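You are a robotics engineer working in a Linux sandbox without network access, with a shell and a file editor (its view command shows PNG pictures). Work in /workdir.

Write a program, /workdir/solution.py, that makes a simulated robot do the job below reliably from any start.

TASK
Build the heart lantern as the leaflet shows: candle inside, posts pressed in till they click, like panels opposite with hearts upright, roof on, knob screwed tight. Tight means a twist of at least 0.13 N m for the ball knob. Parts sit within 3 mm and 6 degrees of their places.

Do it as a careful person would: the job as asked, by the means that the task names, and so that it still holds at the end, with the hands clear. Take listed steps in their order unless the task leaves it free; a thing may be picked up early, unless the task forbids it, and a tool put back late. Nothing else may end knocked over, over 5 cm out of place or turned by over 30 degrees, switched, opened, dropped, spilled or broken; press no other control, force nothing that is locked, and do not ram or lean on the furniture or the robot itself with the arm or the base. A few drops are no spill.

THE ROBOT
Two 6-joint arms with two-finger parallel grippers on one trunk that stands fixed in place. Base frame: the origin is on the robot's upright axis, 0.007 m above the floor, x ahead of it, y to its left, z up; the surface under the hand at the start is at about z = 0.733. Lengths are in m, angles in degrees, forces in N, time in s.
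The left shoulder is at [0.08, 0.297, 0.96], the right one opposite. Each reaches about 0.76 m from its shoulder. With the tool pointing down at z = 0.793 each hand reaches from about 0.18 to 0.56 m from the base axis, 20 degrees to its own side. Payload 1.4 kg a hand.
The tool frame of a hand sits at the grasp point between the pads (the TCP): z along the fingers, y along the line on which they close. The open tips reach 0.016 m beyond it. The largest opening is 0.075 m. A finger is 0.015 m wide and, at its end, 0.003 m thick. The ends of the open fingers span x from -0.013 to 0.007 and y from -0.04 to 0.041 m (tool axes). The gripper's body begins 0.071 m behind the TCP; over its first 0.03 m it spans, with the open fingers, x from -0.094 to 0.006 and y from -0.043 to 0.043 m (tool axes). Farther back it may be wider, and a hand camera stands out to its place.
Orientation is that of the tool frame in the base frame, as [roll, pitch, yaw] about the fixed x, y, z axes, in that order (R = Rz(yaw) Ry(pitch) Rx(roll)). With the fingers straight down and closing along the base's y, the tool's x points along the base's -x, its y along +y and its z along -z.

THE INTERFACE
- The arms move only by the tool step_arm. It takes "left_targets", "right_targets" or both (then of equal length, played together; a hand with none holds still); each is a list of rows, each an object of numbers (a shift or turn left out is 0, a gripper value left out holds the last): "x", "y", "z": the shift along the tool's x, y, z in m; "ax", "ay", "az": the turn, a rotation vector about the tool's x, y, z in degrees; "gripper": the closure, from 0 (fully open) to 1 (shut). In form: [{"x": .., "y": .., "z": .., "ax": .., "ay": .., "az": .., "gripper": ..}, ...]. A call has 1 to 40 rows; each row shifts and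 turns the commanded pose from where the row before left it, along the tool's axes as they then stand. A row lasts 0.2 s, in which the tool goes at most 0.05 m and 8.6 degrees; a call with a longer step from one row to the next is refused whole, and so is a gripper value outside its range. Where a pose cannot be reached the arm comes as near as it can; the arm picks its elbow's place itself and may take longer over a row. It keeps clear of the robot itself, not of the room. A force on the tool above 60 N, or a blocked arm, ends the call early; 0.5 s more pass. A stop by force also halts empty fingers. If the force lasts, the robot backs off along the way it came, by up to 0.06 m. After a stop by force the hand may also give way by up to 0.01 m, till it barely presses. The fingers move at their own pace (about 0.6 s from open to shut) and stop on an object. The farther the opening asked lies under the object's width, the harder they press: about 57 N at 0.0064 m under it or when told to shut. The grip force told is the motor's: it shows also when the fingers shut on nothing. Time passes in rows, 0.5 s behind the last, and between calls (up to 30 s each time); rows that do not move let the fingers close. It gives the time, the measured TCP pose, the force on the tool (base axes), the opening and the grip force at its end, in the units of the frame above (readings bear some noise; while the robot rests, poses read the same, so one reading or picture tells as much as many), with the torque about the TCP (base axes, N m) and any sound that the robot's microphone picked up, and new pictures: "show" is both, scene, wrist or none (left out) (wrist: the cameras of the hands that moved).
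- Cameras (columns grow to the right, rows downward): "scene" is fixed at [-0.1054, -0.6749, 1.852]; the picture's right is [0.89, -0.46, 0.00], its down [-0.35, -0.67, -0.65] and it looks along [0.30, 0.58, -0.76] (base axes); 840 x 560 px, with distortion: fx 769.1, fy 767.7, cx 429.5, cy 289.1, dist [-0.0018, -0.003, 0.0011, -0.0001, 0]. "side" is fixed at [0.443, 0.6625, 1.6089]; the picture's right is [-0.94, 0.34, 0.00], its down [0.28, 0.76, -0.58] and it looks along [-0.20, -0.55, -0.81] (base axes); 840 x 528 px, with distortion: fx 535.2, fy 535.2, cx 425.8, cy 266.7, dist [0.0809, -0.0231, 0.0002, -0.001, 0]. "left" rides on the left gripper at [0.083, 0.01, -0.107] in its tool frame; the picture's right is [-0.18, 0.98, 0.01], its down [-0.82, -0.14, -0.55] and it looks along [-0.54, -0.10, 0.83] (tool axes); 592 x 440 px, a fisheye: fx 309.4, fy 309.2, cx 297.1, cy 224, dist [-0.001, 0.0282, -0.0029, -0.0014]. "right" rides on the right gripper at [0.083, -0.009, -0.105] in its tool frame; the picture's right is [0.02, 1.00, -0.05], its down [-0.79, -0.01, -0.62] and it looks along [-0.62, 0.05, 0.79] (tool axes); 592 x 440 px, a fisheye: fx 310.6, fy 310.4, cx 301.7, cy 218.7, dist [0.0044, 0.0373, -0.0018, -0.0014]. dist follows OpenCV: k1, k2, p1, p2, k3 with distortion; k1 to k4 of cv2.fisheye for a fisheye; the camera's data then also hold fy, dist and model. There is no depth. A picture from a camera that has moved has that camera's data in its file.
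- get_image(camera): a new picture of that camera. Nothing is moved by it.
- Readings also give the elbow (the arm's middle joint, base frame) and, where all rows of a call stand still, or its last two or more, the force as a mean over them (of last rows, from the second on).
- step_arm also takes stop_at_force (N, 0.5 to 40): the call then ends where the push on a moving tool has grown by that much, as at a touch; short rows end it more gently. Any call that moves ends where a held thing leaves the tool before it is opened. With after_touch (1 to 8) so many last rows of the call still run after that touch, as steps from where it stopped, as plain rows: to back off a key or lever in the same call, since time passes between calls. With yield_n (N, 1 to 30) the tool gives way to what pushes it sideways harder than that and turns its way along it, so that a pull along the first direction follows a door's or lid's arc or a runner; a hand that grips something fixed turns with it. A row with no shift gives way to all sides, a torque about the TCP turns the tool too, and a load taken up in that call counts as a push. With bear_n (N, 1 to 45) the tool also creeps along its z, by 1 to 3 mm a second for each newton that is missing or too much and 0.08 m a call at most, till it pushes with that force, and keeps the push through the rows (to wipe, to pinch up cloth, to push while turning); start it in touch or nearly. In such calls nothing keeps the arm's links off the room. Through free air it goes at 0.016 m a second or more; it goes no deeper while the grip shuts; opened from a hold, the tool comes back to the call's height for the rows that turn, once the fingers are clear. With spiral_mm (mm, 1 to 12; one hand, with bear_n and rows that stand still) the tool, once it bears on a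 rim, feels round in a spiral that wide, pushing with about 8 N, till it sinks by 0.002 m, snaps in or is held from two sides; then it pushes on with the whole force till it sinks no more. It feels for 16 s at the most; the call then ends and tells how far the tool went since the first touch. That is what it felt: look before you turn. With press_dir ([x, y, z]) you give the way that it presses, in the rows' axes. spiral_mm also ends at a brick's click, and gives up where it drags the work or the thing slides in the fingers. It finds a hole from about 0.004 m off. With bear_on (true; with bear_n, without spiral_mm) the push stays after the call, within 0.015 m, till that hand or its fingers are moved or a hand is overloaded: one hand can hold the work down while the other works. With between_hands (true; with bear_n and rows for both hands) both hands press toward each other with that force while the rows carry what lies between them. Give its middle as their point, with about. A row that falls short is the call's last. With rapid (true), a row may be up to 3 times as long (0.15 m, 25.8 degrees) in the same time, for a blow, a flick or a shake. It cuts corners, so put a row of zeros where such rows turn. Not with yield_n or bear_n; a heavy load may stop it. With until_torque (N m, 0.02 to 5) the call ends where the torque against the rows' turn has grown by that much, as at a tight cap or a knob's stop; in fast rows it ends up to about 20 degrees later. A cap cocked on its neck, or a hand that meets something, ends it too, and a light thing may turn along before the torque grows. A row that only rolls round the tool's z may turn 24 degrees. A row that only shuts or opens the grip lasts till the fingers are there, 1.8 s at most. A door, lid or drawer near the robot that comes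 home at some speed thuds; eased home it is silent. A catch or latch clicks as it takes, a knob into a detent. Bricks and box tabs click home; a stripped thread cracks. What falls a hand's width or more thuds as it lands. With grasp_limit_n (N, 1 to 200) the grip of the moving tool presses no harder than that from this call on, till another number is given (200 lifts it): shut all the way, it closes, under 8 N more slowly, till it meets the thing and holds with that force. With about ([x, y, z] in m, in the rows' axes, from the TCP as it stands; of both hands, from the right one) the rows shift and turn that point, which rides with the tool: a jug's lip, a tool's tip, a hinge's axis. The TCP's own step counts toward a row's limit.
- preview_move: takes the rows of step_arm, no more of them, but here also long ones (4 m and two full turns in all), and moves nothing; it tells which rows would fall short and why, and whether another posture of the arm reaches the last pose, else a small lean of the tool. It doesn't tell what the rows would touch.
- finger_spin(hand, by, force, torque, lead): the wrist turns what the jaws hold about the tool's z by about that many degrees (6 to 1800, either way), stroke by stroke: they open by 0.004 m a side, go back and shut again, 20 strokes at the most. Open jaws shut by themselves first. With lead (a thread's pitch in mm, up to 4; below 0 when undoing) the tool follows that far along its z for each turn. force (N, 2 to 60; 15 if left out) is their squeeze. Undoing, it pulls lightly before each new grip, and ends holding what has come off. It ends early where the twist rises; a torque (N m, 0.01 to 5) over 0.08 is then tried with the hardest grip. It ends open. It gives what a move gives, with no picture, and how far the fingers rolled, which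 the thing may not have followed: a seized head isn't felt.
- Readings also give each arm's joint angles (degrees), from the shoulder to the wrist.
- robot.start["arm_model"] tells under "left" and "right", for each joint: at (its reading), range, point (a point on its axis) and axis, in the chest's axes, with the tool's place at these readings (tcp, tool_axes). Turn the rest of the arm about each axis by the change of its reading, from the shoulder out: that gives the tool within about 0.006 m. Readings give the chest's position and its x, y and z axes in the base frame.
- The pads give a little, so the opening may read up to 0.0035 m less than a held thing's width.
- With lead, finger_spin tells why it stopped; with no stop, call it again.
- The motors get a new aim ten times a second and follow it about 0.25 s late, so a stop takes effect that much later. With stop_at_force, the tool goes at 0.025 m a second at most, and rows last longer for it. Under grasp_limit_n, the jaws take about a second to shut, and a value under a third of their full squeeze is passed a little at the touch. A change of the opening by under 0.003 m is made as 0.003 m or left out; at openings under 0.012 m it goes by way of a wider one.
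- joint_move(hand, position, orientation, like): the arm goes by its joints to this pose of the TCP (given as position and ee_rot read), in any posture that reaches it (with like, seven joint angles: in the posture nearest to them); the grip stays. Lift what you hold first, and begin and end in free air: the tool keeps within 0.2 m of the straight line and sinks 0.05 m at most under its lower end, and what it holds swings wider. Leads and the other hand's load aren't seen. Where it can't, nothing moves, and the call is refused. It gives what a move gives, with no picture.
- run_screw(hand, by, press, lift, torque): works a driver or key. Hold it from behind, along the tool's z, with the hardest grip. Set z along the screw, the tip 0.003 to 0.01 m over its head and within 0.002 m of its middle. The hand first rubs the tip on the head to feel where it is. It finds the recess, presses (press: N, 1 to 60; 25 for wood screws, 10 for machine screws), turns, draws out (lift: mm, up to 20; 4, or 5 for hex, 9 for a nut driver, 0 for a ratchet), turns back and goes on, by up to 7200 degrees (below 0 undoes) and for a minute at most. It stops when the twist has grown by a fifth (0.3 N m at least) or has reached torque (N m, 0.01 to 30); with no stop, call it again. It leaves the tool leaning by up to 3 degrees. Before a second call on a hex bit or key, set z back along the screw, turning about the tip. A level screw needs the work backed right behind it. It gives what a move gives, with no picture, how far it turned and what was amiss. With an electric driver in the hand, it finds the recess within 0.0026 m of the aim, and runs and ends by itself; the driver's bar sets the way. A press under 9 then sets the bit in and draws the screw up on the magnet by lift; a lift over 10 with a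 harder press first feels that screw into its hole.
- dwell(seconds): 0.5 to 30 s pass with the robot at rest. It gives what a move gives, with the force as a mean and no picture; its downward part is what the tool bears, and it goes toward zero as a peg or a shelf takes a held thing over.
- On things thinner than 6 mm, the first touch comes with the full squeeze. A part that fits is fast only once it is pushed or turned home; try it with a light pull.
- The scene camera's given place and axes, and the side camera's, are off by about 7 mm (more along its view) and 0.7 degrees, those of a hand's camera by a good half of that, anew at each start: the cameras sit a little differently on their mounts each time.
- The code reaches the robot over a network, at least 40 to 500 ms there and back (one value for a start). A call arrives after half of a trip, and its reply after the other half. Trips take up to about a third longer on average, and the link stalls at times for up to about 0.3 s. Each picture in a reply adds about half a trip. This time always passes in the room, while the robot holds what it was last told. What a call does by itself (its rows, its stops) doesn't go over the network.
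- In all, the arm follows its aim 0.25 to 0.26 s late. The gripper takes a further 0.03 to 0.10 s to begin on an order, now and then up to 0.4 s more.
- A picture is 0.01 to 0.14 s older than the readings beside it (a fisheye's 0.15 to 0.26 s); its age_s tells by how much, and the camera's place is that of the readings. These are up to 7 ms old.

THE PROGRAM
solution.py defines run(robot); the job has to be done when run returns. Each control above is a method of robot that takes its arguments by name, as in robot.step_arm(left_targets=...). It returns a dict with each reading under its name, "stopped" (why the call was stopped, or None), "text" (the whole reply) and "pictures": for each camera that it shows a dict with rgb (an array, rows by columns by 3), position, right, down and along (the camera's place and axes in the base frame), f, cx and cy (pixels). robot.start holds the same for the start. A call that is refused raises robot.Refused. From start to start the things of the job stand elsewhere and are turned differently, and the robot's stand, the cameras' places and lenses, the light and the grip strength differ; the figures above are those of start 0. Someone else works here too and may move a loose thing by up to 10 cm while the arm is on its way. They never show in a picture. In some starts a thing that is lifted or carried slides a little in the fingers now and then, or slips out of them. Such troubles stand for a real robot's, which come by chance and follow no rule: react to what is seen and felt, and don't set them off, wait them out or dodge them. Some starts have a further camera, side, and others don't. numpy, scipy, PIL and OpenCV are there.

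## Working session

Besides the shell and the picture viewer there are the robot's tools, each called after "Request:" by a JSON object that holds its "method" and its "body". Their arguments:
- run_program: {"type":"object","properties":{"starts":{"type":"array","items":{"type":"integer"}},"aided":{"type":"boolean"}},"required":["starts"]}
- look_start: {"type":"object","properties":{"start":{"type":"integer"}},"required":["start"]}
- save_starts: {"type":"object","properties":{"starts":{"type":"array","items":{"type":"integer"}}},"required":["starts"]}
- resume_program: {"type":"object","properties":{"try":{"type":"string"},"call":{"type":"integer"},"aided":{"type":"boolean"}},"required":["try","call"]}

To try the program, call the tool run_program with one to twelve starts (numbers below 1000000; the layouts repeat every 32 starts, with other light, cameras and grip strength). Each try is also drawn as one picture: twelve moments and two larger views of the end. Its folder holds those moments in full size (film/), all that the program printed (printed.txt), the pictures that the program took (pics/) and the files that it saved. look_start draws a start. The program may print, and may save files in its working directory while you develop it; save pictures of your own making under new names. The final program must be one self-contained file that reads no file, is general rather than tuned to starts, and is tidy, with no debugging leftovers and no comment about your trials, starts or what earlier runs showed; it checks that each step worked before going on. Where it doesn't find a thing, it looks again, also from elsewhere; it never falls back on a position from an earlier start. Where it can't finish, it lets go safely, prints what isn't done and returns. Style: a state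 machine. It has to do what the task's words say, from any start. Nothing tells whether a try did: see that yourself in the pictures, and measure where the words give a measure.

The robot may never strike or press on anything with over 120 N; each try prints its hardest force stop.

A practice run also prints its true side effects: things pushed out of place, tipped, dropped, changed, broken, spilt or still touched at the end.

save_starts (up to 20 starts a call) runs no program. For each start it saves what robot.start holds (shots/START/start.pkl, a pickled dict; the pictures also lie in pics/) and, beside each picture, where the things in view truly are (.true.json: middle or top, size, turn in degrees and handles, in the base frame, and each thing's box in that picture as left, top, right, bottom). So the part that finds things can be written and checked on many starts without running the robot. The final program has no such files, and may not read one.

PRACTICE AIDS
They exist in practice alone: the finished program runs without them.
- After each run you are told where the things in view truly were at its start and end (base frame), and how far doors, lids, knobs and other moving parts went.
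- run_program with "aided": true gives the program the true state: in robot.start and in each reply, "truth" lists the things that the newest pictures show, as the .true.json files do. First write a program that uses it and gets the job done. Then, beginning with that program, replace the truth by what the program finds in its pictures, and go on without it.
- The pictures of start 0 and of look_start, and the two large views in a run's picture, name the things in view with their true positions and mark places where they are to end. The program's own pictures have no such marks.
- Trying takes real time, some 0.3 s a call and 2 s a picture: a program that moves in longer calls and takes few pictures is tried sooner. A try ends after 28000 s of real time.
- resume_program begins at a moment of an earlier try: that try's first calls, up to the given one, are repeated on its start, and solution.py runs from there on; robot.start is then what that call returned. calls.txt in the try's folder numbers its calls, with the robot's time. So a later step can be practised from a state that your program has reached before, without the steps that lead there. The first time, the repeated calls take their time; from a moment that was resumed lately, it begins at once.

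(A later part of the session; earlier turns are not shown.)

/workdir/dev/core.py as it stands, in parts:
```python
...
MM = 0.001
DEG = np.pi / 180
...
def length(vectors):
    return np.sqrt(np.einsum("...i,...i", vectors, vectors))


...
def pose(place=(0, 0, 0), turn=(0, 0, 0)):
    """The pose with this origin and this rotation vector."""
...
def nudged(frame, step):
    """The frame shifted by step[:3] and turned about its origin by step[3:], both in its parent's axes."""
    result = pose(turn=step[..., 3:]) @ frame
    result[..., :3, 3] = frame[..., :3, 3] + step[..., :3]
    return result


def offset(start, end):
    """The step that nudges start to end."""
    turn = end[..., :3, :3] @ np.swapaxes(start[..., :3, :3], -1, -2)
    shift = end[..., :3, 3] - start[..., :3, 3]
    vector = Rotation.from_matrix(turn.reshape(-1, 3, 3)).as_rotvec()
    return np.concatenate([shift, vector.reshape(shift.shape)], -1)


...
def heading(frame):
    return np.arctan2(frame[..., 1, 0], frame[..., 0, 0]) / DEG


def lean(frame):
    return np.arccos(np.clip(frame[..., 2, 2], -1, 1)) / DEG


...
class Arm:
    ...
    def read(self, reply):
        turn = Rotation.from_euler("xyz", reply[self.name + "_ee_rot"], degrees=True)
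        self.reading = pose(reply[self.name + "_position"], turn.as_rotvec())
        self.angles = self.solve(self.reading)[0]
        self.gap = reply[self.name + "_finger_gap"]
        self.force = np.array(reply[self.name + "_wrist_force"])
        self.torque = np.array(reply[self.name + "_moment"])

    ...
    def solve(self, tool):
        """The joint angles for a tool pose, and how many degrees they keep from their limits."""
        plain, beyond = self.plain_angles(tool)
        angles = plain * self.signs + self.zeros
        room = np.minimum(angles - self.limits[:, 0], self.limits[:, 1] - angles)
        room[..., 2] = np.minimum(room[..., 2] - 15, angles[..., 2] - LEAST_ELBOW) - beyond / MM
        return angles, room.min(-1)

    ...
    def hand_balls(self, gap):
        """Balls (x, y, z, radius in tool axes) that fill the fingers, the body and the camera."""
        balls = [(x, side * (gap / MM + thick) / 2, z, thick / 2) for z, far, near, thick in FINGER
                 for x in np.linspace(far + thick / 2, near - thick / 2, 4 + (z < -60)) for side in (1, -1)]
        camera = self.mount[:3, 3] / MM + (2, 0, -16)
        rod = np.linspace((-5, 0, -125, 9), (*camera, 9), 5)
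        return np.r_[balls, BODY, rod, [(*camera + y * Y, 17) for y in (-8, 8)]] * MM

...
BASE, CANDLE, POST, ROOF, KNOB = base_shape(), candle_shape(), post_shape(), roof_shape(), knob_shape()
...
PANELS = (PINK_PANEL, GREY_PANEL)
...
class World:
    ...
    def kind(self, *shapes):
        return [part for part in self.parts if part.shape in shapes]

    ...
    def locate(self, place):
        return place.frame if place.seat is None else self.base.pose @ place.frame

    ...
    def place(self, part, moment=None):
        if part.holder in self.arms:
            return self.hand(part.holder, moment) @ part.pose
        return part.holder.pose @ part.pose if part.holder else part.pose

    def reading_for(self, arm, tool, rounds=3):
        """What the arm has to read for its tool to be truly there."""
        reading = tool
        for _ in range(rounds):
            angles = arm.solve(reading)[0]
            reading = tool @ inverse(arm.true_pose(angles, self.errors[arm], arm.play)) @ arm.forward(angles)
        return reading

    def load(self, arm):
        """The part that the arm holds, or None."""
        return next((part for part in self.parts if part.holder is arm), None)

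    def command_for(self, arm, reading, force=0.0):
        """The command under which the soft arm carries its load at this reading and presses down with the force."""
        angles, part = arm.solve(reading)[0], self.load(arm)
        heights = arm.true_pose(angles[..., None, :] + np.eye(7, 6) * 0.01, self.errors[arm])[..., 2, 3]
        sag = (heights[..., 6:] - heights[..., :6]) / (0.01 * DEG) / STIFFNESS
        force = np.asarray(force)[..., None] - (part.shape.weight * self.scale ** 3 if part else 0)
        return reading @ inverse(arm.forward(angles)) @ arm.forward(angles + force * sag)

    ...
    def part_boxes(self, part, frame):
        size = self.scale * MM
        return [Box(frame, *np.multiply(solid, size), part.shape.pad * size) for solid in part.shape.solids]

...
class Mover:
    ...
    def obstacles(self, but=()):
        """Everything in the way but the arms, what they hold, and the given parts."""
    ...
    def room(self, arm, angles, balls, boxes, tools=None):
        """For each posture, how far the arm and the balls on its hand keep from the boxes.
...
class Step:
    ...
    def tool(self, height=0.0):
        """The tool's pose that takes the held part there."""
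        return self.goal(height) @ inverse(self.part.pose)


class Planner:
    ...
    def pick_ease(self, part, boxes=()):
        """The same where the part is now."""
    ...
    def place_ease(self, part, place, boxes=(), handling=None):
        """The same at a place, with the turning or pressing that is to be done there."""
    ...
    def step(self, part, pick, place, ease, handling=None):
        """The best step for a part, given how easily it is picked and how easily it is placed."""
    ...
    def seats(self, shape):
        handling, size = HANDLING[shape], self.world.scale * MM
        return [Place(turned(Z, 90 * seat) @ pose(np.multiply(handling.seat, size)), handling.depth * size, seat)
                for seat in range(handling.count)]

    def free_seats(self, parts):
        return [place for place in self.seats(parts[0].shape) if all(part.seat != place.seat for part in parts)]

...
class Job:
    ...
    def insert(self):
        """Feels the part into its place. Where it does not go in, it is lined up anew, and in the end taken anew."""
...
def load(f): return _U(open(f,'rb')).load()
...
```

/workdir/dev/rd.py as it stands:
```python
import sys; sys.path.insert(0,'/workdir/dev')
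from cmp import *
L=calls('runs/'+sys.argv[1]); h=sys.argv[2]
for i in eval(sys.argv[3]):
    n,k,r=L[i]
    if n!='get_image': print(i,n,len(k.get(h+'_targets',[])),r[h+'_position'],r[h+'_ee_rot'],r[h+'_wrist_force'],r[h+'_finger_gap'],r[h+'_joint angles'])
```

```bash
cd /workdir && export OMP_NUM_THREADS=1 OPENBLAS_NUM_THREADS=1; python3 dev/brief.py 039 70 | sed -e 's/<[0-9]* CONFIRM[^>]*>//g' | cut -c1-700; grep -v "look\|CONFIRM" runs/039_start2032/dbg.txt | sed -n 1,110p | cut -c1-170
```

```text
039_start2020 |90:candL10.|127:postR15.21N |170:palmL524 |199:postR20.18 |241:postR40.21 |284:postR20 <302 NOWAY left False> <302 NOWAY left False> <302 NOWAY left False> <302 NOWAY left False>.18 |328:paneL20.|373:paneL30.|423:paneL15.|468:paneL20.|511:roofR25.|547:knobL25. <585 STROKE 0 105 15.0 -0.06971749388899004> <1014 FINISH 0> x21  22 29 39  [0.51 -0.54 6.07] base -179.1  [0.29 -0.3 0.16] base 179.7
039_start2028 |90:candL15.|126:postR30.9 |166:postR30.9 |205:postR35.6 |244:postR40.6 |282:paneL20.|326:paneL35.|370:paneL30.|414:paneL25.|458:roofR25 <475 NOWAY left False> <475 NOWAY left False> <475 NOWAY left False>.|494:knobR40. <530 STROKE 0 75 15.0 -0.2035704653783029> <964 FINISH 0> x25  6 7 10 18 14 16 17 37  [0.01 -0.32 5.55] base 0.7  [-0.14 -0.05 0.58] base 0.0
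039_start2029 |54:candL15.|93:postR20.21N |136:palmL5(-1.58)30 |166:postR25..21N |214:palmL539 |248:postR20.21N |298:palmL536 |331:postR20.21N |374:palmL530 |405:paneL15.|450:paneL15.|493:paneL20.|538:paneL40.|582:roofR15.|624:knobL15.. <665 STROKE 0 150 10.0 -0.278749850290959> <1032 FINISH 0> x15  10 15 15 10 29 36  [0.56 -0.02 6.05] base 26.1  [0.16 -0.41 0.41] base 21.4
039_start2030  54 SURVEY 0.993 [('grey panel', np.float64(0.5))]|54:candL25.|92:postR25.21 |136:postR15.18 |178:postR15.15 |220:postR15.15 |262:paneL40(-1.38)..|311:paneR55(-1.2).|356:paneL50.|401:paneL45.|445:roofR15.|481:knobR30. <519 STROKE 1 105 15.0 -0.13669119644677596> <877 FINISH 0> x18  4 3 7 5 5 4 10 7 9 12 11 8 13 15 25 28 29 29 53  [0.08 0 5.64] base 12.0  [0.34 -0.47 0.54] base 10.6
039_start2031  54 SURVEY 0.997 [('post', np.float64(0.49)), ('post', np.float64(0.48)), ('pink panel', np.float64(0.49))]|54:candL5.|90:postR25(-1.56).21N |133:palmL1036 |168:postR30.21N |211:palmL536 |242:postR25.21N |286:palmL539 |318:postR30.21 |362:paneL35.|404:paneL25.|447:paneL15.|489:paneL15.|533:roofR20.|572:knobL15. <609 STROKE 0 135 10.0 -0.15535213169189374> <929 FINISH 0> x14  4 6 13 11 11 32  [0.3 -0.15 5.57] base 72.2  [0.03 0.12 0.8] base 70.8
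039_start2032 |54:knobL30relay|88:candL15.|123:postR30.21N |172:palmR30 <197 STOP stopped in row 3 (right hand): the arm was blocked; the comma> <198 SETBACK the right arm was stopped: stopped in row 3 (right hand): > |255:palmR30 <280 STOP stopped in row 3 (right hand): the arm was blocked; the comma> <281 SETBACK the right arm was stopped: stopped in row 3 (right hand): > |338:palmR30 <362 STOP stopped in row 3 (right hand): the arm was blocked; the comma> <363 SETBACK the right arm was stopped: stopped in row 3 (right hand): > |420:palmR30 <445 STOP stopped in row 3 (right hand): the arm was blocked; the comma> <446 SETBACK the right arm was stopped: stopped in row 3 (right hand): > |503:
039_start2033 |92:candL15.|129:postR20.15 |172:postR30..12 |217:postR20.9 |262:postR20.9 |301:paneL25.|345:paneL40.|389:paneL25.|433:paneL45.|478:roofR20.|514:knobR40. <551 STROKE 1 105 25.0 -0.15629807918434574> <1000 FINISH 0> x23  0 8 16 2 12 7 11 10 9 10 18 13 32  [-0.16 -0.03 7.13] base 0.5  [-0.73 -0.24 0.93] base -0.5
039_start2034  54 SURVEY 0.934 [('candle', np.float64(0.49)), ('post', np.float64(0.49)), ('post', np.float64(0.48)), ('post', np.float64(0.47)), ('post', np.float64(0.48))]|54:candL40 <77 NOWAY right False>. <94 NOWAY right False> <94 NOWAY right False> <94 NOWAY right True>|96:postR15.21N |139:palmR533 |170:postR15.21N |212:palmR533 |242:postR15.21N |285:palmR35(-2.62)33 |316:postR15.21N |360:palmR530 |391:paneR25.|440:paneR20.|490:paneL40.|533:paneR35.|578:roofR15.|614:knobR15. <652 STROKE 1 150 10.0 -0.24155998188257286> <958 FINISH 0> x14  5 2 6 5 9 14 21 23 35  [0.18 0.01 6.37] base 6.5  [-0.08 -0.29 1.05] base 4.1
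039_start2035 |54:candL15.|89:postL40.21N |132:palmL536 |164:postR40.21N |214:palmL1033 |245:postR30.21N |289:palmL530 |319:postR35.21N |362:palmL533 |393:paneL25.|435:paneL25.|478:paneL15.|521:paneL35.|564:roofL25.|600:knobL25 <601 NOWAY left False>. <637 STROKE 0 105 15.0 -0.3383073413074229> <1069 FINISH 0> x23  3 8 7 10 15 12 21 26 17 28 35  [-0.11 -0.17 7.25] base 27.9  [-0.27 0.2 0.7] base 27.6
039_start2036  54 SURVEY 1.035 [('pink panel', np.float64(0.48)), ('pink panel', np.float64(0.45))]|54:candL10.|89:postR15.21N |132:palmL533 |163:postR30.21N |205:palmL539 |237:postR35.21N |281:palmL536 |320:postR20.21N |364:palmL530 |394:paneL15relay..|440:paneL25(-7.31).........|593:paneL30.|636:paneL15relay.|676:paneL15relay.|715:paneL20.|758:paneL40(-1.84).|802:paneL15. SITS [0.37 3.1 -0.33 -0.59 0.19 0.23]|845:roofR30.|885:knobL20. <922 STROKE 0 105 10.0 -0.3443959349566507> <1379 FINISH 0> x23  4 4 5 8 18 18 23 27 21 22 39  [0.54 0.49 6.72] base 77.4  [0.13 -0.19 0.57] base 77.1
039_start2037 |54:candL15.|90:postR45.12 |131:postR45.15 |174:postR25.12 |216:postL55.12 |257:paneL20.|301:paneL35.|344:paneL25.|387:paneL45.|432:roofL30.|468:knobL40.. <511 STROKE 0 105 25.0 -0.09015046827631919> <1005 FINISH 0> x25  8 4 6 14 18 22 25 29 32  [0.49 -0.59 7.46] base 12.0  [0.01 -0.2 0.38] base 10.8
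039_start2038  54 SURVEY 0.979 [('pink panel', np.float64(0.46)), ('pink panel', np.float64(0.43))]|54:candL15.|90:postR30.18 |132:postR15(-3.06).15 |172:postR15.15 |215:postR15.15 |257:paneL15.|300:paneL15.|343:paneL15.|386:paneL15.|429:roofR20 <445 NOWAY left False> <445 NOWAY left False> <445 NOWAY left False>.|467:knobL15. <504 STROKE 0 165 10.0 -0.15094948360128302> <853 FINISH 0> x14  3 7 2 1 5 4 6 2 10 7 5 17 12 15 22 21 16 21 43  [0.39 -0.48 6.68] base 5.9  [-0.24 -0.23 0.55] base 6.3
0 STATE survey
54 SURVEY 0.975 []
54 STATE choose
54 PROSPECTS -3.3
54    best -0.9
54 PLAN knob left seat None tilt 30 -0.09
54 STATE reach
59 STATE take
65    slip [-0.9 0.5 -0.1 -0.2 0.1 -0.2]
66    gap 0.0274 29.2 56.7
70 STATE line_up
79 STATE set_down
80 STATE release
88 STATE choose
88 PROSPECTS -3.2
88    best -0.8
88 PLAN candle left seat 0 tilt 15 -0.0
88 STATE reach
93 STATE take
98    slip [0.9 0.5 2.2 -0.2 -0.1 -0.2]
99    gap 0.0426 42.9 57.6
103 STATE line_up
113 STATE insert
114    PECK [-0.5 1.3 -4.5 0.1 0.2 0.2]
115    down [0 -0.5 0.9 -0.2 -0.1 0.1]
115 STATE release
121   odd [('post', 74, np.float64(0.22))]
121    SITS [-0.44 0.53 1.1 0.41 -0.34 0.16]
123 STATE choose
123 PLAN post right seat 3 tilt 30 -0.06
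123 STATE reach
128 STATE take
134    slip [0.6 -1.8 1.8 0 0.1 0]
139    slip [-1. 0.6 -0.9 0 -0.2 -0.2]
140    gap 0.0188 19.5 56.5
144 STATE line_up
155 STATE insert
156    PECK [-1.5 -1.6 -10.2 -0.4 0.6 -0.2]
157    down [-1.4 -1.5 0.2 -0.3 0.2 -0.2]
157 STATE press
158        6 [3.5 3.1 4.6] [0.6 -0.7 -0.8 -0.1 0.2 -0.1]
159        9 [1.5 1.9 8.9] [-0.5 0.2 -2.2 -0.1 0.2 0.1]
160        12 [-4.1 -3.1 9.7] [-0.9 -0.8 -3.5 -0.1 0.5 0]
161        15 [-0.5 -0.8 12.5] [-1.8 -0.6 -4.7 -0.2 0.7 0.2]
162        18 [2.6 0.8 16.5] [-2.4 -1. -5.6 -0.4 0.8 0.2]
163        21 [0.8 0.2 19.5] [-4.9 -0.2 -8.2 -0.4 1. 0.4]
163    pressed 21 False
164 STATE release
170    SITS [0.31 -0.29 1.01 -0.02 0 0]
172 STATE choose
172 PLAN palm right seat 3 tilt 30 -0.78
172 STATE reach
177 STATE take
183    slip [0.4 -0.1 0.4 0.1 0 0]
184    gap 0.0185 19.5 57.4
184 STATE press
185        6 [0.3 -0.5 5.8] [-1. -0.2 -2.1 0 0.3 0.1]
186        9 [-1.9 -1.7 6.9] [-1.1 -0.1 -3.1 0 0.4 0]
187        12 [-1.9 -2.3 10.6] [-2.4 -0.1 -4.3 -0.3 0.6 0.2]
188        15 [-1.5 0.7 12.7] [-3.2 -0.7 -5.6 -0.3 0.8 0.2]
189        18 [1.7 2.3 17.1] [-4.4 0.2 -6.5 -0.4 1. 0.2]
190        21 [0.9 1.4 19.5] [-4.3 -1.3 -8.6 -0.5 1.3 0.2]
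191        24 [2.8 0.3 20.6] [-6.3 -1.5 -10.8 -0.6 1.6 0.2]
192        27 [0 -0.4 23.2] [-6.5 -1.8 -11.8 -0.6 1.7 0.4]
193        30 [1.1 1.3 25.1] [-8.2 -2. -17.3 -1. 2.2 0.3]
194        33 [1.6 1.1 27.3] [-8.8 -2.2 -19. -1. 2.3 0.4]
195        36 [0.1 -1. 29.1] [-9. -2.3 -20.4 -1. 2.5 0.3]
196        39 [1.7 1. 33.2] [-9.8 -1.5 -21. -1.1 2.6 0.4]
197 STOP stopped in row 3 (right hand): the arm was blocked; the commanded pose is now the measured one
197 SOUND heard: snap
198 SETBACK the right arm was stopped: stopped in row 3 (right hand): the arm was blocked; the commanded pose is now the measured one
198 STATE recover
201 STATE survey
255    SITS [-0.05 0.04 0.17 -0.05 -0.17 -0.3]
255 SURVEY 0.974 []
255 STATE choose
255 PLAN palm right seat 3 tilt 30 -0.78
255 STATE reach
260 STATE take
266    slip [0.3 -0.2 -1.4 0.1 0.1 0]
267    gap 0.0185 19.5 57.0
267 STATE press
268        6 [-0.2 -0.5 4.4] [-1.5 0.6 -2.6 -0.1 0.3 0.1]
269        9 [-4.5 -3.4 6.6] [-1.7 0.1 -3.7 -0.1 0.5 0.2]
270        12 [0.7 0.4 9.4] [-1.9 -0.6 -4.6 -0.1 0.6 0.2]
271        15 [-0.8 -0.7 13.7] [-3.8 -0.1 -6. -0.3 0.8 0.3]
272        18 [-1.5 -1.8 15.4] [-3.7 -1.2 -7. -0.3 1.2 0.3]
273        21 [1.4 0.4 19.8] [-4.7 -1. -8.3 -0.3 1.2 0.4]
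274        24 [-1.4 -1.2 20.8] [-6.4 -0.2 -10.3 -0.6 1.4 0.6]
275        27 [-1.9 -1.8 22.7] [-7. -1. -12.2 -0.6 1.6 0.6]
276        30 [1. -0.1 24.9] [-7.9 -2. -17.8 -1. 2.3 0.6]
277        33 [1.6 1.4 28.7] [-8.7 -2. -19.2 -1. 2.3 0.5]
278        36 [-1.4 -1.8 31.] [-10.8 -0.3 -20.1 -1. 2.3 0.8]
279        39 [2.4 1.2 32.7] [-9.6 -1.7 -21.1 -1. 2.6 0.6]
280 STOP stopped in row 3 (right hand): the arm was blocked; the commanded pose is now the measured one
281 SETBACK the right arm was stopped: stopped in row 3 (right hand): the arm was blocked; the commanded pose is now the measured one
281 STATE recover
284 STATE survey
338    SITS [-0.07 0 0.06 -0.03 -0.08 -0.67]
338 SURVEY 0.974 []
338 STATE choose
338 PLAN palm right seat 3 tilt 30 -0.78
338 STATE reach
343 STATE take
349    slip [-0.9 -0.6 -1.1 0 -0.1 0.2]
350    gap 0.0185 19.5 57.4
350 STATE press
351        6 [3.1 0.8 7.1] [-0.4 0.1 -2. 0 0.3 0.1]
352        9 [3.3 2.2 8.6] [-1.4 0.5 -3. 0 0.3 0.1]
353        12 [1.8 2.4 11.4] [-2. 0.5 -4.1 -0.1 0.5 0.2]
```

```bash
cd /workdir && export OMP_NUM_THREADS=1 OPENBLAS_NUM_THREADS=1; cat > t52.py <<'EOF'
import sys,json,glob,re; sys.path.insert(0,'dev')
import core; from core import *
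core.say=lambda *a: None
rows=[]
for d in sorted(glob.glob('runs/03[3-9]_*')):
    if not os.path.exists(d+'/dbg.txt'): continue
    L=open(d+'/dbg.txt').read().split('\n')
    for f in sorted(glob.glob(d+'/st/*_press.pkl')):
        n=int(os.path.basename(f).split('_')[0]); i=L.index(f'{n} STATE press'); last=None; stop=False
        for l in L[i+1:]:
            m=re.match(r'\d+ {6,}(\d+) \[(.*?)\] \[(.*?)\]',l)
            if m: last=m
            stop|='STOP' in l
            if 'STATE' in l: break
        if last and int(last[1])>=33 and not (stop and n>300):
            j=load(f); a=j.step.arm; F=int(last[1]); r=nudged(a.reading,np.array(last[3].split(),float)*np.r_[[MM]*3,[DEG]*3])
            c=j.world.command_for(a,a.reading,F); o=offset(r,c)
            rows.append((length(o[:3])/MM,d[5:],F,last[2].split()[2],stop,round(length(o[3:])/DEG),(a.solve(c)[0]-a.solve(r)[0]).round()))
rows.sort(key=lambda r:-r[0])
for r in rows[:14]: print(round(r[0]),*r[1:])
print(len(rows)); print(sorted([r[2] for r in rows])[-20:])
EOF
python3 t52.py; python3 - <<'EOF'
import pickle
f=open('/workdir/runs/039_start2032/log.pkl','rb')
for i in range(199):
    n,k,r=pickle.load(f)
    if i in (197,): print(k); print(r['text'])
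EOF
```

```text
216 039_start2032 39 32.7 True 38 [-0. 13.  8. 17. -1. -0.]
214 039_start2032 39 33.2 True 38 [-0. 13.  8. 17. -1. -0.]
155 033_start1008 36 32.4 False 27 [-0. 11.  7.  8.  6.  0.]
134 035_start1038 36 30.1 False 21 [-0. 11.  5.  4.  0. -0.]
113 035_start1038 36 29.5 False 15 [ 0. 10.  6. -1. -5. -0.]
113 036_start1058 33 28.7 False 18 [ 0. 10.  6.  3. -0.  0.]
107 037_start1075 36 30.4 False 16 [ 0. 10.  5.  0. -2.  0.]
107 037_start1093 36 30.7 False 15 [-0. 10.  5.  0.  2.  0.]
104 035_start1030 42 35. False 15 [ 0. 10.  6. -2. -5.  0.]
103 033_start1008 39 32.4 False 13 [-0. 10.  5. -3.  4. -0.]
99 039_start2035 33 27.6 False 14 [ 0.  9.  5.  0. -2.  0.]
98 036_start1063 33 29.9 False 14 [-0.  9.  5. -0.  1. -0.]
96 033_start1008 33 29.9 False 14 [-0. 10.  5. -0.  1.  0.]
91 036_start1058 36 33. False 11 [ 0.  9.  5. -4.  3. -0.]
53
[36, 36, 36, 36, 36, 36, 36, 36, 36, 36, 36, 39, 39, 39, 39, 39, 39, 39, 39, 42]
{'right_targets': [{'x': 0.0047, 'y': -0.0009, 'z': 0.0028, 'ax': 0.2, 'ay': 1.0, 'az': -0.1}, {'x': 0.0046, 'y': -0.0009, 'z': 0.0028, 'ax': 0.3, 'ay': 1.0, 'az': -0.1}, {'x': 0.0046, 'y': -0.0009, 'z': 0.0028, 'ax': 0.2, 'ay': 1.0, 'az': -0.1}]}
time_s: 416.9
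left_position: [0.2682, 0.4138, 1.0158]
left_ee_rot: [-179.4, 12.4, -148.4]
left_wrist_force: [-0.2, 0.3, -0.4]
left_moment: [0.02, 0.0, 0.0]
left_finger_gap: 0.0587
left_finger_force: 0.1
left_joint angles: [-29.2, -8.8, 0.0, 103.7, 72.8, 89.9, 2.4]
left_elbow: [0.0418, 0.2902, 1.2212]
right_position: [0.507, 0.0259, 0.8439]
right_ee_rot: [176.9, 34.1, -163.8]
right_wrist_force: [-4.2, -2.8, 2.5]
right_moment: [-0.32, 0.29, -0.04]
right_finger_gap: 0.0185
right_finger_force: 56.8
right_joint angles: [37.4, 47.4, 0.0, 72.7, 26.7, 98.7, 17.6]
right_elbow: [0.23, -0.17, 1.139]
right joints allow a turn about the tool's z of: [100.0, -140.0]
chest position: [0.0001, 0.0001, 0.9602]
chest axes: [[1.0, -0.0001, 0.0], [0.0001, 1.0, 0.0], [0.0, 0.0, 1.0]]
heard: snap
stops so far: 1
stopped in row 3 (right hand): the arm was blocked; the commanded pose is now the measured one
```

```bash
cd /workdir && grep -v "look\|CONFIRM\|STATE" runs/039_start2036/dbg.txt | awk '$1>=54 && $1<=54 || $1>=394 && $1<=850' | cut -c1-130
```

```text
54 SURVEY 1.035 [('pink panel', np.float64(0.48)), ('pink panel', np.float64(0.45))]
54 PROSPECTS -1.3
54    best 1.1
54 PLAN candle left seat 0 tilt 10 -0.2
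394 PLAN pink panel left seat None tilt 15 -0.0
406    slip [-1. 0.2 0 0 -0.2 -0.3]
407    gap 0.0035 4.1 50.3
422    PECK [1.9 -0.5 -0.2 -0.1 -0.5 0]
427    PECK [-1.1 -0.8 -8.9 -0.3 0.4 0]
431    down [-1.3 -0.3 -3.2 -0.1 0.2 0]
432    down [0.2 -0.6 0.9 0 -0.1 0]
440 PLAN grey panel left seat 2 tilt 25 -7.31
451    slip [0.3 0.4 0.4 -0.1 -0.1 0.1]
452    gap 0.0035 4.1 49.9
467    PECK [-0.5 2.1 -8.4 0.7 0.5 0]
471    down [-0.1 1.3 -6.4 0.5 0.2 -0.3]
475    down [-0.3 2. -6.4 1. 0.4 0.1]
476    down [0.9 -1.4 13. -0.3 -0.6 -0.1]
481    PECK [-1. 1.2 -8.4 0.8 0.1 -0.5]
485    down [0 1.5 -5.2 0.6 -0.1 -0.5]
489    down [-0.1 2.2 -5.5 1.1 -0.1 -0.1]
490    down [1. -2.6 13.4 -0.5 -0.5 -0.2]
495    PECK [0.3 2.2 -9.3 1. 0.1 -0.3]
499    down [-0.3 1.6 -5.7 0.6 0.6 0.1]
503    down [0 2.2 -6. 1.3 -0.2 -0.2]
504    down [1.6 -1. 13.7 -0.4 -0.7 0]
509    PECK [-0.2 2.4 -9.2 1.2 0.2 -0.3]
513    down [-0.3 1.2 -6.8 0.4 0.3 -0.1]
517    down [0 1.9 -5.6 0.8 0 -0.2]
518    down [2.7 -1. 13.8 -0.7 -0.8 0.2]
523    PECK [-0.1 1.7 -10 1.2 0.5 0]
527    down [-0.2 1.2 -4.9 0.5 0.4 0.2]
531    down [-0.2 2.3 -7.1 1.1 0.5 0.1]
532    down [1.5 -0.7 13.8 -0.4 -0.4 0.3]
537    PECK [1.2 -4.8 -1. -0.5 -0.2 0.2]
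542    PECK [-1.2 1.8 -9.8 1. 0.4 -0.4]
546    down [0 1.3 -5.7 0.7 0 -0.4]
550    down [0 2. -5.4 1. 0 -0.1]
551    down [1.3 -1.4 13.6 -0.4 -0.4 0.1]
556    PECK [-0.1 2.2 -9.8 1. 0.4 -0.2]
560    down [0.1 1.2 -5.2 0.6 0 -0.4]
564    down [0.1 2.2 -6.1 1.1 0 -0.3]
565    down [1.9 -1. 14. -0.5 -0.7 0]
580    PECK [0.7 5.2 -7.8 1.2 -0.2 -0.4]
584    down [-0.1 2.1 -2.5 0.5 0.3 0.2]
585    down [-0.1 -0.7 0.7 -0.1 -0.1 0]
593 PLAN pink panel left seat 0 tilt 30 -0.24
603    slip [0.7 0.2 1.5 -0.2 -0.4 0.4]
604    gap 0.0035 4.1 50.4
608   odd [('grey panel', 80, np.float64(0.29))]
619    PECK [-1. 1.1 -6.2 0.4 0.4 -0.1]
623    down [-0.4 1. -4.8 0.4 0.3 -0.2]
627    down [-0.5 1.5 -4.2 0.3 0.2 0.1]
628    down [0.3 -0.1 -0.5 0 -0.3 0.2]
634    SITS [-0.27 0.18 -0.48 0.05 -0.32 -0.14]
636 PLAN pink panel left seat None tilt 15 -0.0
647    slip [-1.2 -0.4 -1.3 0.3 -0.1 -0.5]
648    gap 0.0035 4.1 49.9
663    PECK [-1.4 -1.3 -9.2 -0.2 0.6 0]
667    down [-0.5 -0.6 -3.7 -0.1 0.4 0]
668    down [0.1 0.4 -0.3 -0.1 0.1 0]
676 PLAN pink panel left seat None tilt 15 -0.0
686    slip [0 0.4 2.3 -0.2 -0.3 -0.1]
687    gap 0.0035 4.2 50.2
702    PECK [-1.2 -1.5 -8.4 -0.2 0.5 0.2]
706    down [-1.3 -0.4 -3.8 -0.1 0.2 -0.3]
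707    down [-0.6 -0.5 -0.2 -0.1 -0.1 -0.1]
715 PLAN grey panel left seat 1 tilt 20 -0.01
726    slip [-1. 0.4 -0.4 -0.2 -0.3 -0.4]
727    gap 0.0035 4.2 50.1
741    PECK [-0.7 1.6 -7.5 0.4 0.4 0]
745    down [-1.2 0.4 -4.3 0.4 0.2 -0.3]
749    down [-1.3 0.4 -4.6 0.2 0.3 -0.1]
750    down [-0.8 -0.2 0.7 0 0.2 0.1]
756    SITS [0.71 0.2 -0.05 -0.17 -0.1 0.32]
758 PLAN pink panel left seat 2 tilt 40 -1.84
769    slip [0 -0.4 -0.3 -0.1 -0.3 -0.1]
770    gap 0.0035 4.2 50.2
785    PECK [-0.3 2.3 -9.5 0.6 0.6 0]
789    down [-0.4 1.8 -5.6 0.6 0.3 0]
793    down [-0.3 1.8 -4. 0.7 0.1 -0.3]
794    down [-0.1 0.6 -0.3 0.1 0 0.2]
800    SITS [0.81 0.44 -0.29 0.18 0.08 0.32]
802 PLAN grey panel left seat 3 tilt 15 -0.0
813    slip [-1.6 -0.1 0.4 0.1 0 -0.2]
814    gap 0.0035 4.2 49.9
828    PECK [-1.3 0.1 -6.9 0.4 0.4 -0.3]
832    down [-1.6 0.4 -4.4 0.5 0.9 0]
836    down [-1.1 0 -4.1 0.3 0.4 0.1]
837    down [-0.7 -0.2 0 0 0.1 -0.1]
843    SITS [0.37 3.1 -0.33 -0.59 0.19 0.23]
845 PLAN roof right seat 0 tilt 30 -0.06
```

```bash
cd /workdir && export OMP_NUM_THREADS=1 OPENBLAS_NUM_THREADS=1; cat > t53.py <<'EOF'
import sys,json,glob,re; sys.path.insert(0,'dev')
import core; from core import *
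core.say=lambda *a: print(*a)
for n in ('394','440','758'):
    j=load(f'runs/039_start2036/st/{n}_choose.pkl'); w=j.world; pl=j.planner
    print(n,w.base.pose[:3,3],heading(w.base.pose),len(j.mover.unreached))
    for p in w.kind(POST,CANDLE): print('  ',p.shape.name,p.seat,p.pose[:3,3]/MM/w.scale,lean(p.pose).round(1),heading(p.pose).round(1))
    p=[p for p in w.kind(*PANELS) if p.seat is None][0]
    for s in pl.free_seats(w.kind(*PANELS)):
        e=pl.place_ease(p,s); print(s.seat,w.locate(s)[:2,3],e[0].max(0)[::2][8:].round(1))
EOF
python3 t53.py
```

```text
394 [0.32 0.13 0.75] 77.00787641599887 0
   candle 0 [ 0.73 -0.39 25.49] 0.3 -0.2
   post 1 [-50.1   48.96  12.03] 0.1 -89.8
   post 0 [49.82 49.86 11.73] 0.1 89.9
   post 3 [ 50.08 -50.01  11.9 ] 0.1 -0.1
   post 2 [-49.91 -49.68  12.88] 0.3 -90.2
0 [0.27 0.14] [ -5.7  -1.4  -0.8 -10.  -10.  -10.  -10.   -0.5  -0.4  -0.3  -0.2  -0.2  -0.1  -0.2  -0.4  -5.9  -6. ]
1 [0.31 0.08] [-10.  -10.  -10.  -10.  -10.  -10.   -0.5  -0.1  -0.   -0.   -0.   -0.   -0.   -0.   -0.3  -5.8 -10. ]
2 [0.37 0.11] [-10.  -10.  -10.  -10.  -10.  -10.  -10.  -10.  -10.  -10.  -10.  -10.   -0.6  -0.6  -0.6  -0.6 -10. ]
3 [0.33 0.18] [-10.  -10.  -10.  -10.  -10.  -10.   -0.2  -0.   -0.   -0.   -0.   -0.   -0.   -0.   -0.3  -1.1 -10. ]
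440 [0.32 0.13 0.75] 77.06193139513243 0
   candle 0 [ 0.8  -1.02 25.45] 0.3 -0.1
   post 1 [-50.09  48.96  12.04] 0.1 -89.8
   post 0 [50.05 50.4  11.8 ] 0.1 89.9
   post 3 [ 50.32 -49.51  11.88] 0.1 -0.3
   post 2 [-50.11 -49.82  11.88] 0.1 -90.4
0 [0.27 0.14] [ -5.8  -1.4  -0.8 -10.  -10.  -10.  -10.   -0.5  -0.4  -0.3  -0.2  -0.2  -0.1  -0.1  -0.3  -5.7  -5.8]
1 [0.31 0.08] [-10.  -10.  -10.  -10.  -10.  -10.   -0.5  -0.1  -0.   -0.   -0.   -0.   -0.   -0.   -0.3  -5.8 -10. ]
2 [0.37 0.11] [-10.  -10.  -10.  -10.  -10.  -10.  -10.  -10.  -10.  -10.  -10.  -10.   -0.6  -0.6  -0.6  -0.6 -10. ]
3 [0.33 0.18] [-10.  -10.  -10.  -10.  -10.  -10.   -0.2  -0.   -0.   -0.   -0.   -0.   -0.   -0.   -0.3  -1.1 -10. ]
758 [0.32 0.13 0.75] 77.16792505861436 0
   candle 0 [ 0.86 -0.44 25.39] 0.4 0.1
   post 1 [-50.02  49.93  11.79] 0.0 -90.1
   post 0 [49.78 50.04 11.77] 0.1 89.5
   post 3 [ 50.09 -50.    11.72] 0.0 -0.2
   post 2 [-50.11 -49.99  11.76] 0.1 -90.3
2 [0.37 0.12] [-10.  -10.  -10.  -10.  -10.  -10.  -10.  -10.  -10.  -10.  -10.  -10.   -0.7  -0.6  -0.6  -0.6 -10. ]
3 [0.33 0.18] [-10.  -10.  -10.  -10.  -10.  -10.   -0.2  -0.   -0.   -0.   -0.   -0.   -0.   -0.   -0.3  -1.1 -10. ]
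```

```bash
cd /workdir && export OMP_NUM_THREADS=1 OPENBLAS_NUM_THREADS=1; ls runs/039_start2036/st | awk -F_ '$1>=440 && $1<600' | tr '\n' ' '; cat > t53.py <<'EOF'
import sys,json,glob,re; sys.path.insert(0,'dev')
import core; from core import *
core.say=lambda *a: print(*a)
j=load(f'runs/039_start2036/st/440_reach.pkl'); w=j.world; pl=j.planner; s=j.step
print(s.grasp[:3,3]/MM,180-lean(s.grasp))
e=pl.place_ease(s.part,pl.seats(s.part.shape)[2]); p=pl.pick_ease(s.part)
for k in (0,1):
  for sh in (0,1): print('place',k,sh,e[0,k,sh::2][10:].round(1))
for k in (0,1):
  for sh in (0,1): print('pick',k,sh,p[0,k,sh::2][10:].round(1))
j=load(glob.glob(f'runs/039_start2036/st/46?_insert.pkl')[0]); w=j.world; s=j.step; a=s.arm; mv=j.mover
for h in (0.145,0.05,0.013,0):
    t=s.tool(h); q,m=a.solve(w.reading_for(a,t)); print(h,t[:3,3],q.round(),m.round(),[(round(1000*mv.room(a,q[None],a.hand_balls(a.gap),[b])[0]),b.frame[:3,3].round(2)) for b in mv.obstacles() if mv.room(a,q[None],a.hand_balls(a.gap),[b])[0]<.012])
EOF
python3 t53.py; python3 dev/rd.py 039_start2036 left "range(466,478)" | cut -c1-200
```

```text
440_choose.pkl 440_reach.pkl 445_take.pkl 456_line_up.pkl 466_insert.pkl 569_line_up.pkl 579_insert.pkl 585_release.pkl 593_choose.pkl 593_reach.pkl 598_take.pkl [  0.     0.   109.96] 24.999999999999943
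place 0 0 [-10.  -10.  -10.  -10.  -10.  -10.  -10.  -10.  -10.  -10.   -0.6  -0.6  -0.6  -0.6 -10. ]
place 0 1 [-10. -10. -10. -10. -10. -10. -10. -10. -10. -10. -10. -10. -10. -10. -10.]
place 1 0 [-10. -10. -10. -10. -10. -10. -10. -10. -10. -10. -10. -10. -10. -10. -10.]
place 1 1 [-10. -10. -10. -10. -10. -10. -10. -10. -10. -10. -10. -10. -10. -10. -10.]
pick 0 0 [ -0.   -0.   -0.   -0.   -0.   -0.   -0.   -0.   -0.   -1.3 -10.  -10.  -10.  -10.  -10. ]
pick 0 1 [ -0.   -0.   -0.   -0.   -0.   -0.   -0.   -0.   -0.   -0.1 -10.  -10.  -10.  -10.  -10. ]
pick 1 0 [ -0.   -0.   -0.   -0.   -0.   -0.   -0.2  -0.6 -10.  -10.  -10.  -10.  -10.  -10.  -10. ]
pick 1 1 [ -0.   -0.   -0.   -0.   -0.   -0.   -0.2 -10.  -10.  -10.  -10.  -10.  -10.  -10.  -10. ]
0.145 [0.37 0.11 1.03] [12. 19. 79. 84. 64. 87.] 4.0 []
0.05 [0.37 0.11 0.94] [12. 21. 98. 63. 64. 87.] 25.0 []
0.013 [0.37 0.11 0.9 ] [ 12.  23. 103.  55.  64.  87.] 31.0 [(3, array([0.38, 0.16, 0.84]))]
0 [0.37 0.11 0.89] [ 12.  25. 105.  52.  64.  87.] 31.0 [(-6, array([0.38, 0.16, 0.84]))]
467 step_arm 15 [0.3779, 0.1166, 1.0033] [179.1, -25.6, -104.5] [3.0, -0.7, 0.2] 0.0035 [12.3, 19.2, 0.0, 84.8, 78.1, 64.4, 87.2]
468 step_arm 14 [0.3783, 0.1173, 0.9885] [179.4, -25.5, -104.7] [4.9, -1.2, 0.5] 0.0035 [12.3, 19.2, 0.0, 88.1, 74.5, 64.6, 87.0]
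469 dwell 0 [0.378, 0.1169, 0.9882] [179.3, -25.4, -104.7] [0.5, -0.9, 0.2] 0.0035 [12.3, 19.3, 0.0, 88.1, 74.6, 64.6, 87.0]
472 step_arm 18 [0.378, 0.1161, 0.9552] [179.0, -25.3, -104.4] [-1.9, -0.7, -1.1] 0.0035 [12.5, 20.3, 0.0, 94.2, 67.5, 64.7, 87.4]
473 dwell 0 [0.3782, 0.1163, 0.9553] [179.0, -25.4, -104.3] [-0.2, 0.8, 0.2] 0.0035 [12.4, 20.3, 0.0, 94.2, 67.5, 64.7, 87.4]
476 step_arm 26 [0.3778, 0.115, 0.9001] [-179.6, -26.4, -105.1] [3.1, 0.9, 9.8] 0.0035 [12.2, 23.1, 0.0, 103.9, 54.0, 63.6, 87.0]
477 step_arm 30 [0.3771, 0.1176, 1.0197] [179.9, -26.2, -104.9] [-4.2, 1.3, -1.5] 0.0035 [12.0, 18.6, 0.0, 82.1, 80.9, 63.8, 86.7]
```

```bash
cd /workdir && export OMP_NUM_THREADS=1 OPENBLAS_NUM_THREADS=1; cat > t53.py <<'EOF'
import sys,json,glob,re; sys.path.insert(0,'dev')
import core; from core import *
core.say=lambda *a: print(*a)
for n in (394,440,636,676,715):
    j=load(f'runs/039_start2036/st/{n}_choose.pkl'); w=j.world; pl=j.planner; parts=w.kind(*PANELS)
    picks={p:pl.pick_ease(p) for p in parts if p.seat is None}
    boxes = [box for place in pl.free_seats(parts) for box in w.part_boxes(parts[0], w.locate(place))]
    late={p:pl.pick_ease(p,boxes) for p in picks}
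    print(n)
    for p in picks:
        print(' ',p.shape.name,w.place(p)[:2,3],[(s.seat,round(float(pl.step(p,picks[p],s,pl.place_ease(p,s)).merit),1),round(float(pl.step(p,late[p],s,pl.place_ease(p,s,[b for o in pl.free_seats(parts) if o.seat!=s.seat for b in w.part_boxes(p,w.locate(o))])).merit),1)) for s in pl.free_seats(parts)])
EOF
python3 t53.py
```

```text
394
  pink panel [0.33 0.33] [(0, -0.3, -0.3), (1, -0.0, -0.0), (2, -7.1, -7.4), (3, -0.0, -0.0)]
  grey panel [0.29 0.34] [(0, -0.3, -0.3), (1, -0.0, -0.0), (2, -7.1, -7.4), (3, -0.0, -0.0)]
  pink panel [0.43 0.33] [(0, -0.3, -0.3), (1, -0.0, -0.0), (2, -7.1, -7.4), (3, -0.0, -0.0)]
  grey panel [0.38 0.33] [(0, -0.3, -0.3), (1, -0.0, -0.0), (2, -7.1, -7.4), (3, -0.0, -0.0)]
440
  pink panel [0.33 0.33] [(0, -0.3, -0.3), (1, -0.0, -0.0), (2, -7.3, -7.4), (3, -0.0, -0.0)]
  grey panel [0.29 0.34] [(0, -0.3, -0.3), (1, -0.0, -0.0), (2, -7.3, -7.4), (3, -0.0, -0.0)]
  pink panel [0.44 0.32] [(0, -0.3, -0.3), (1, -0.0, -0.0), (2, -7.3, -7.4), (3, -0.0, -0.0)]
  grey panel [0.38 0.33] [(0, -0.3, -0.3), (1, -0.0, -0.0), (2, -7.3, -7.4), (3, -0.0, -0.0)]
636
  grey panel [0.27 0.34] [(1, -0.0, -0.0), (2, -7.1, -7.4), (3, -0.0, -0.0)]
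  pink panel [0.44 0.32] [(1, -0.0, -0.0), (2, -7.1, -7.4), (3, -0.0, -0.0)]
  grey panel [0.38 0.33] [(1, -0.0, -0.0), (2, -7.1, -7.4), (3, -0.0, -0.0)]
676
  grey panel [0.27 0.34] [(1, -0.0, -0.0), (2, -7.3, -7.4), (3, -0.0, -0.0)]
  pink panel [0.44 0.32] [(1, -0.0, -0.0), (2, -7.3, -7.4), (3, -0.0, -0.0)]
  grey panel [0.38 0.33] [(1, -0.0, -0.0), (2, -7.3, -7.4), (3, -0.0, -0.0)]
715
  grey panel [0.27 0.34] [(1, -0.0, -0.0), (2, -7.3, -7.3), (3, -0.0, -0.0)]
  pink panel [0.44 0.32] [(1, -0.0, -0.0), (2, -1.8, -1.8), (3, -0.0, -0.0)]
  grey panel [0.38 0.33] [(1, -0.0, -0.0), (2, -7.4, -7.4), (3, -0.0, -0.0)]
```

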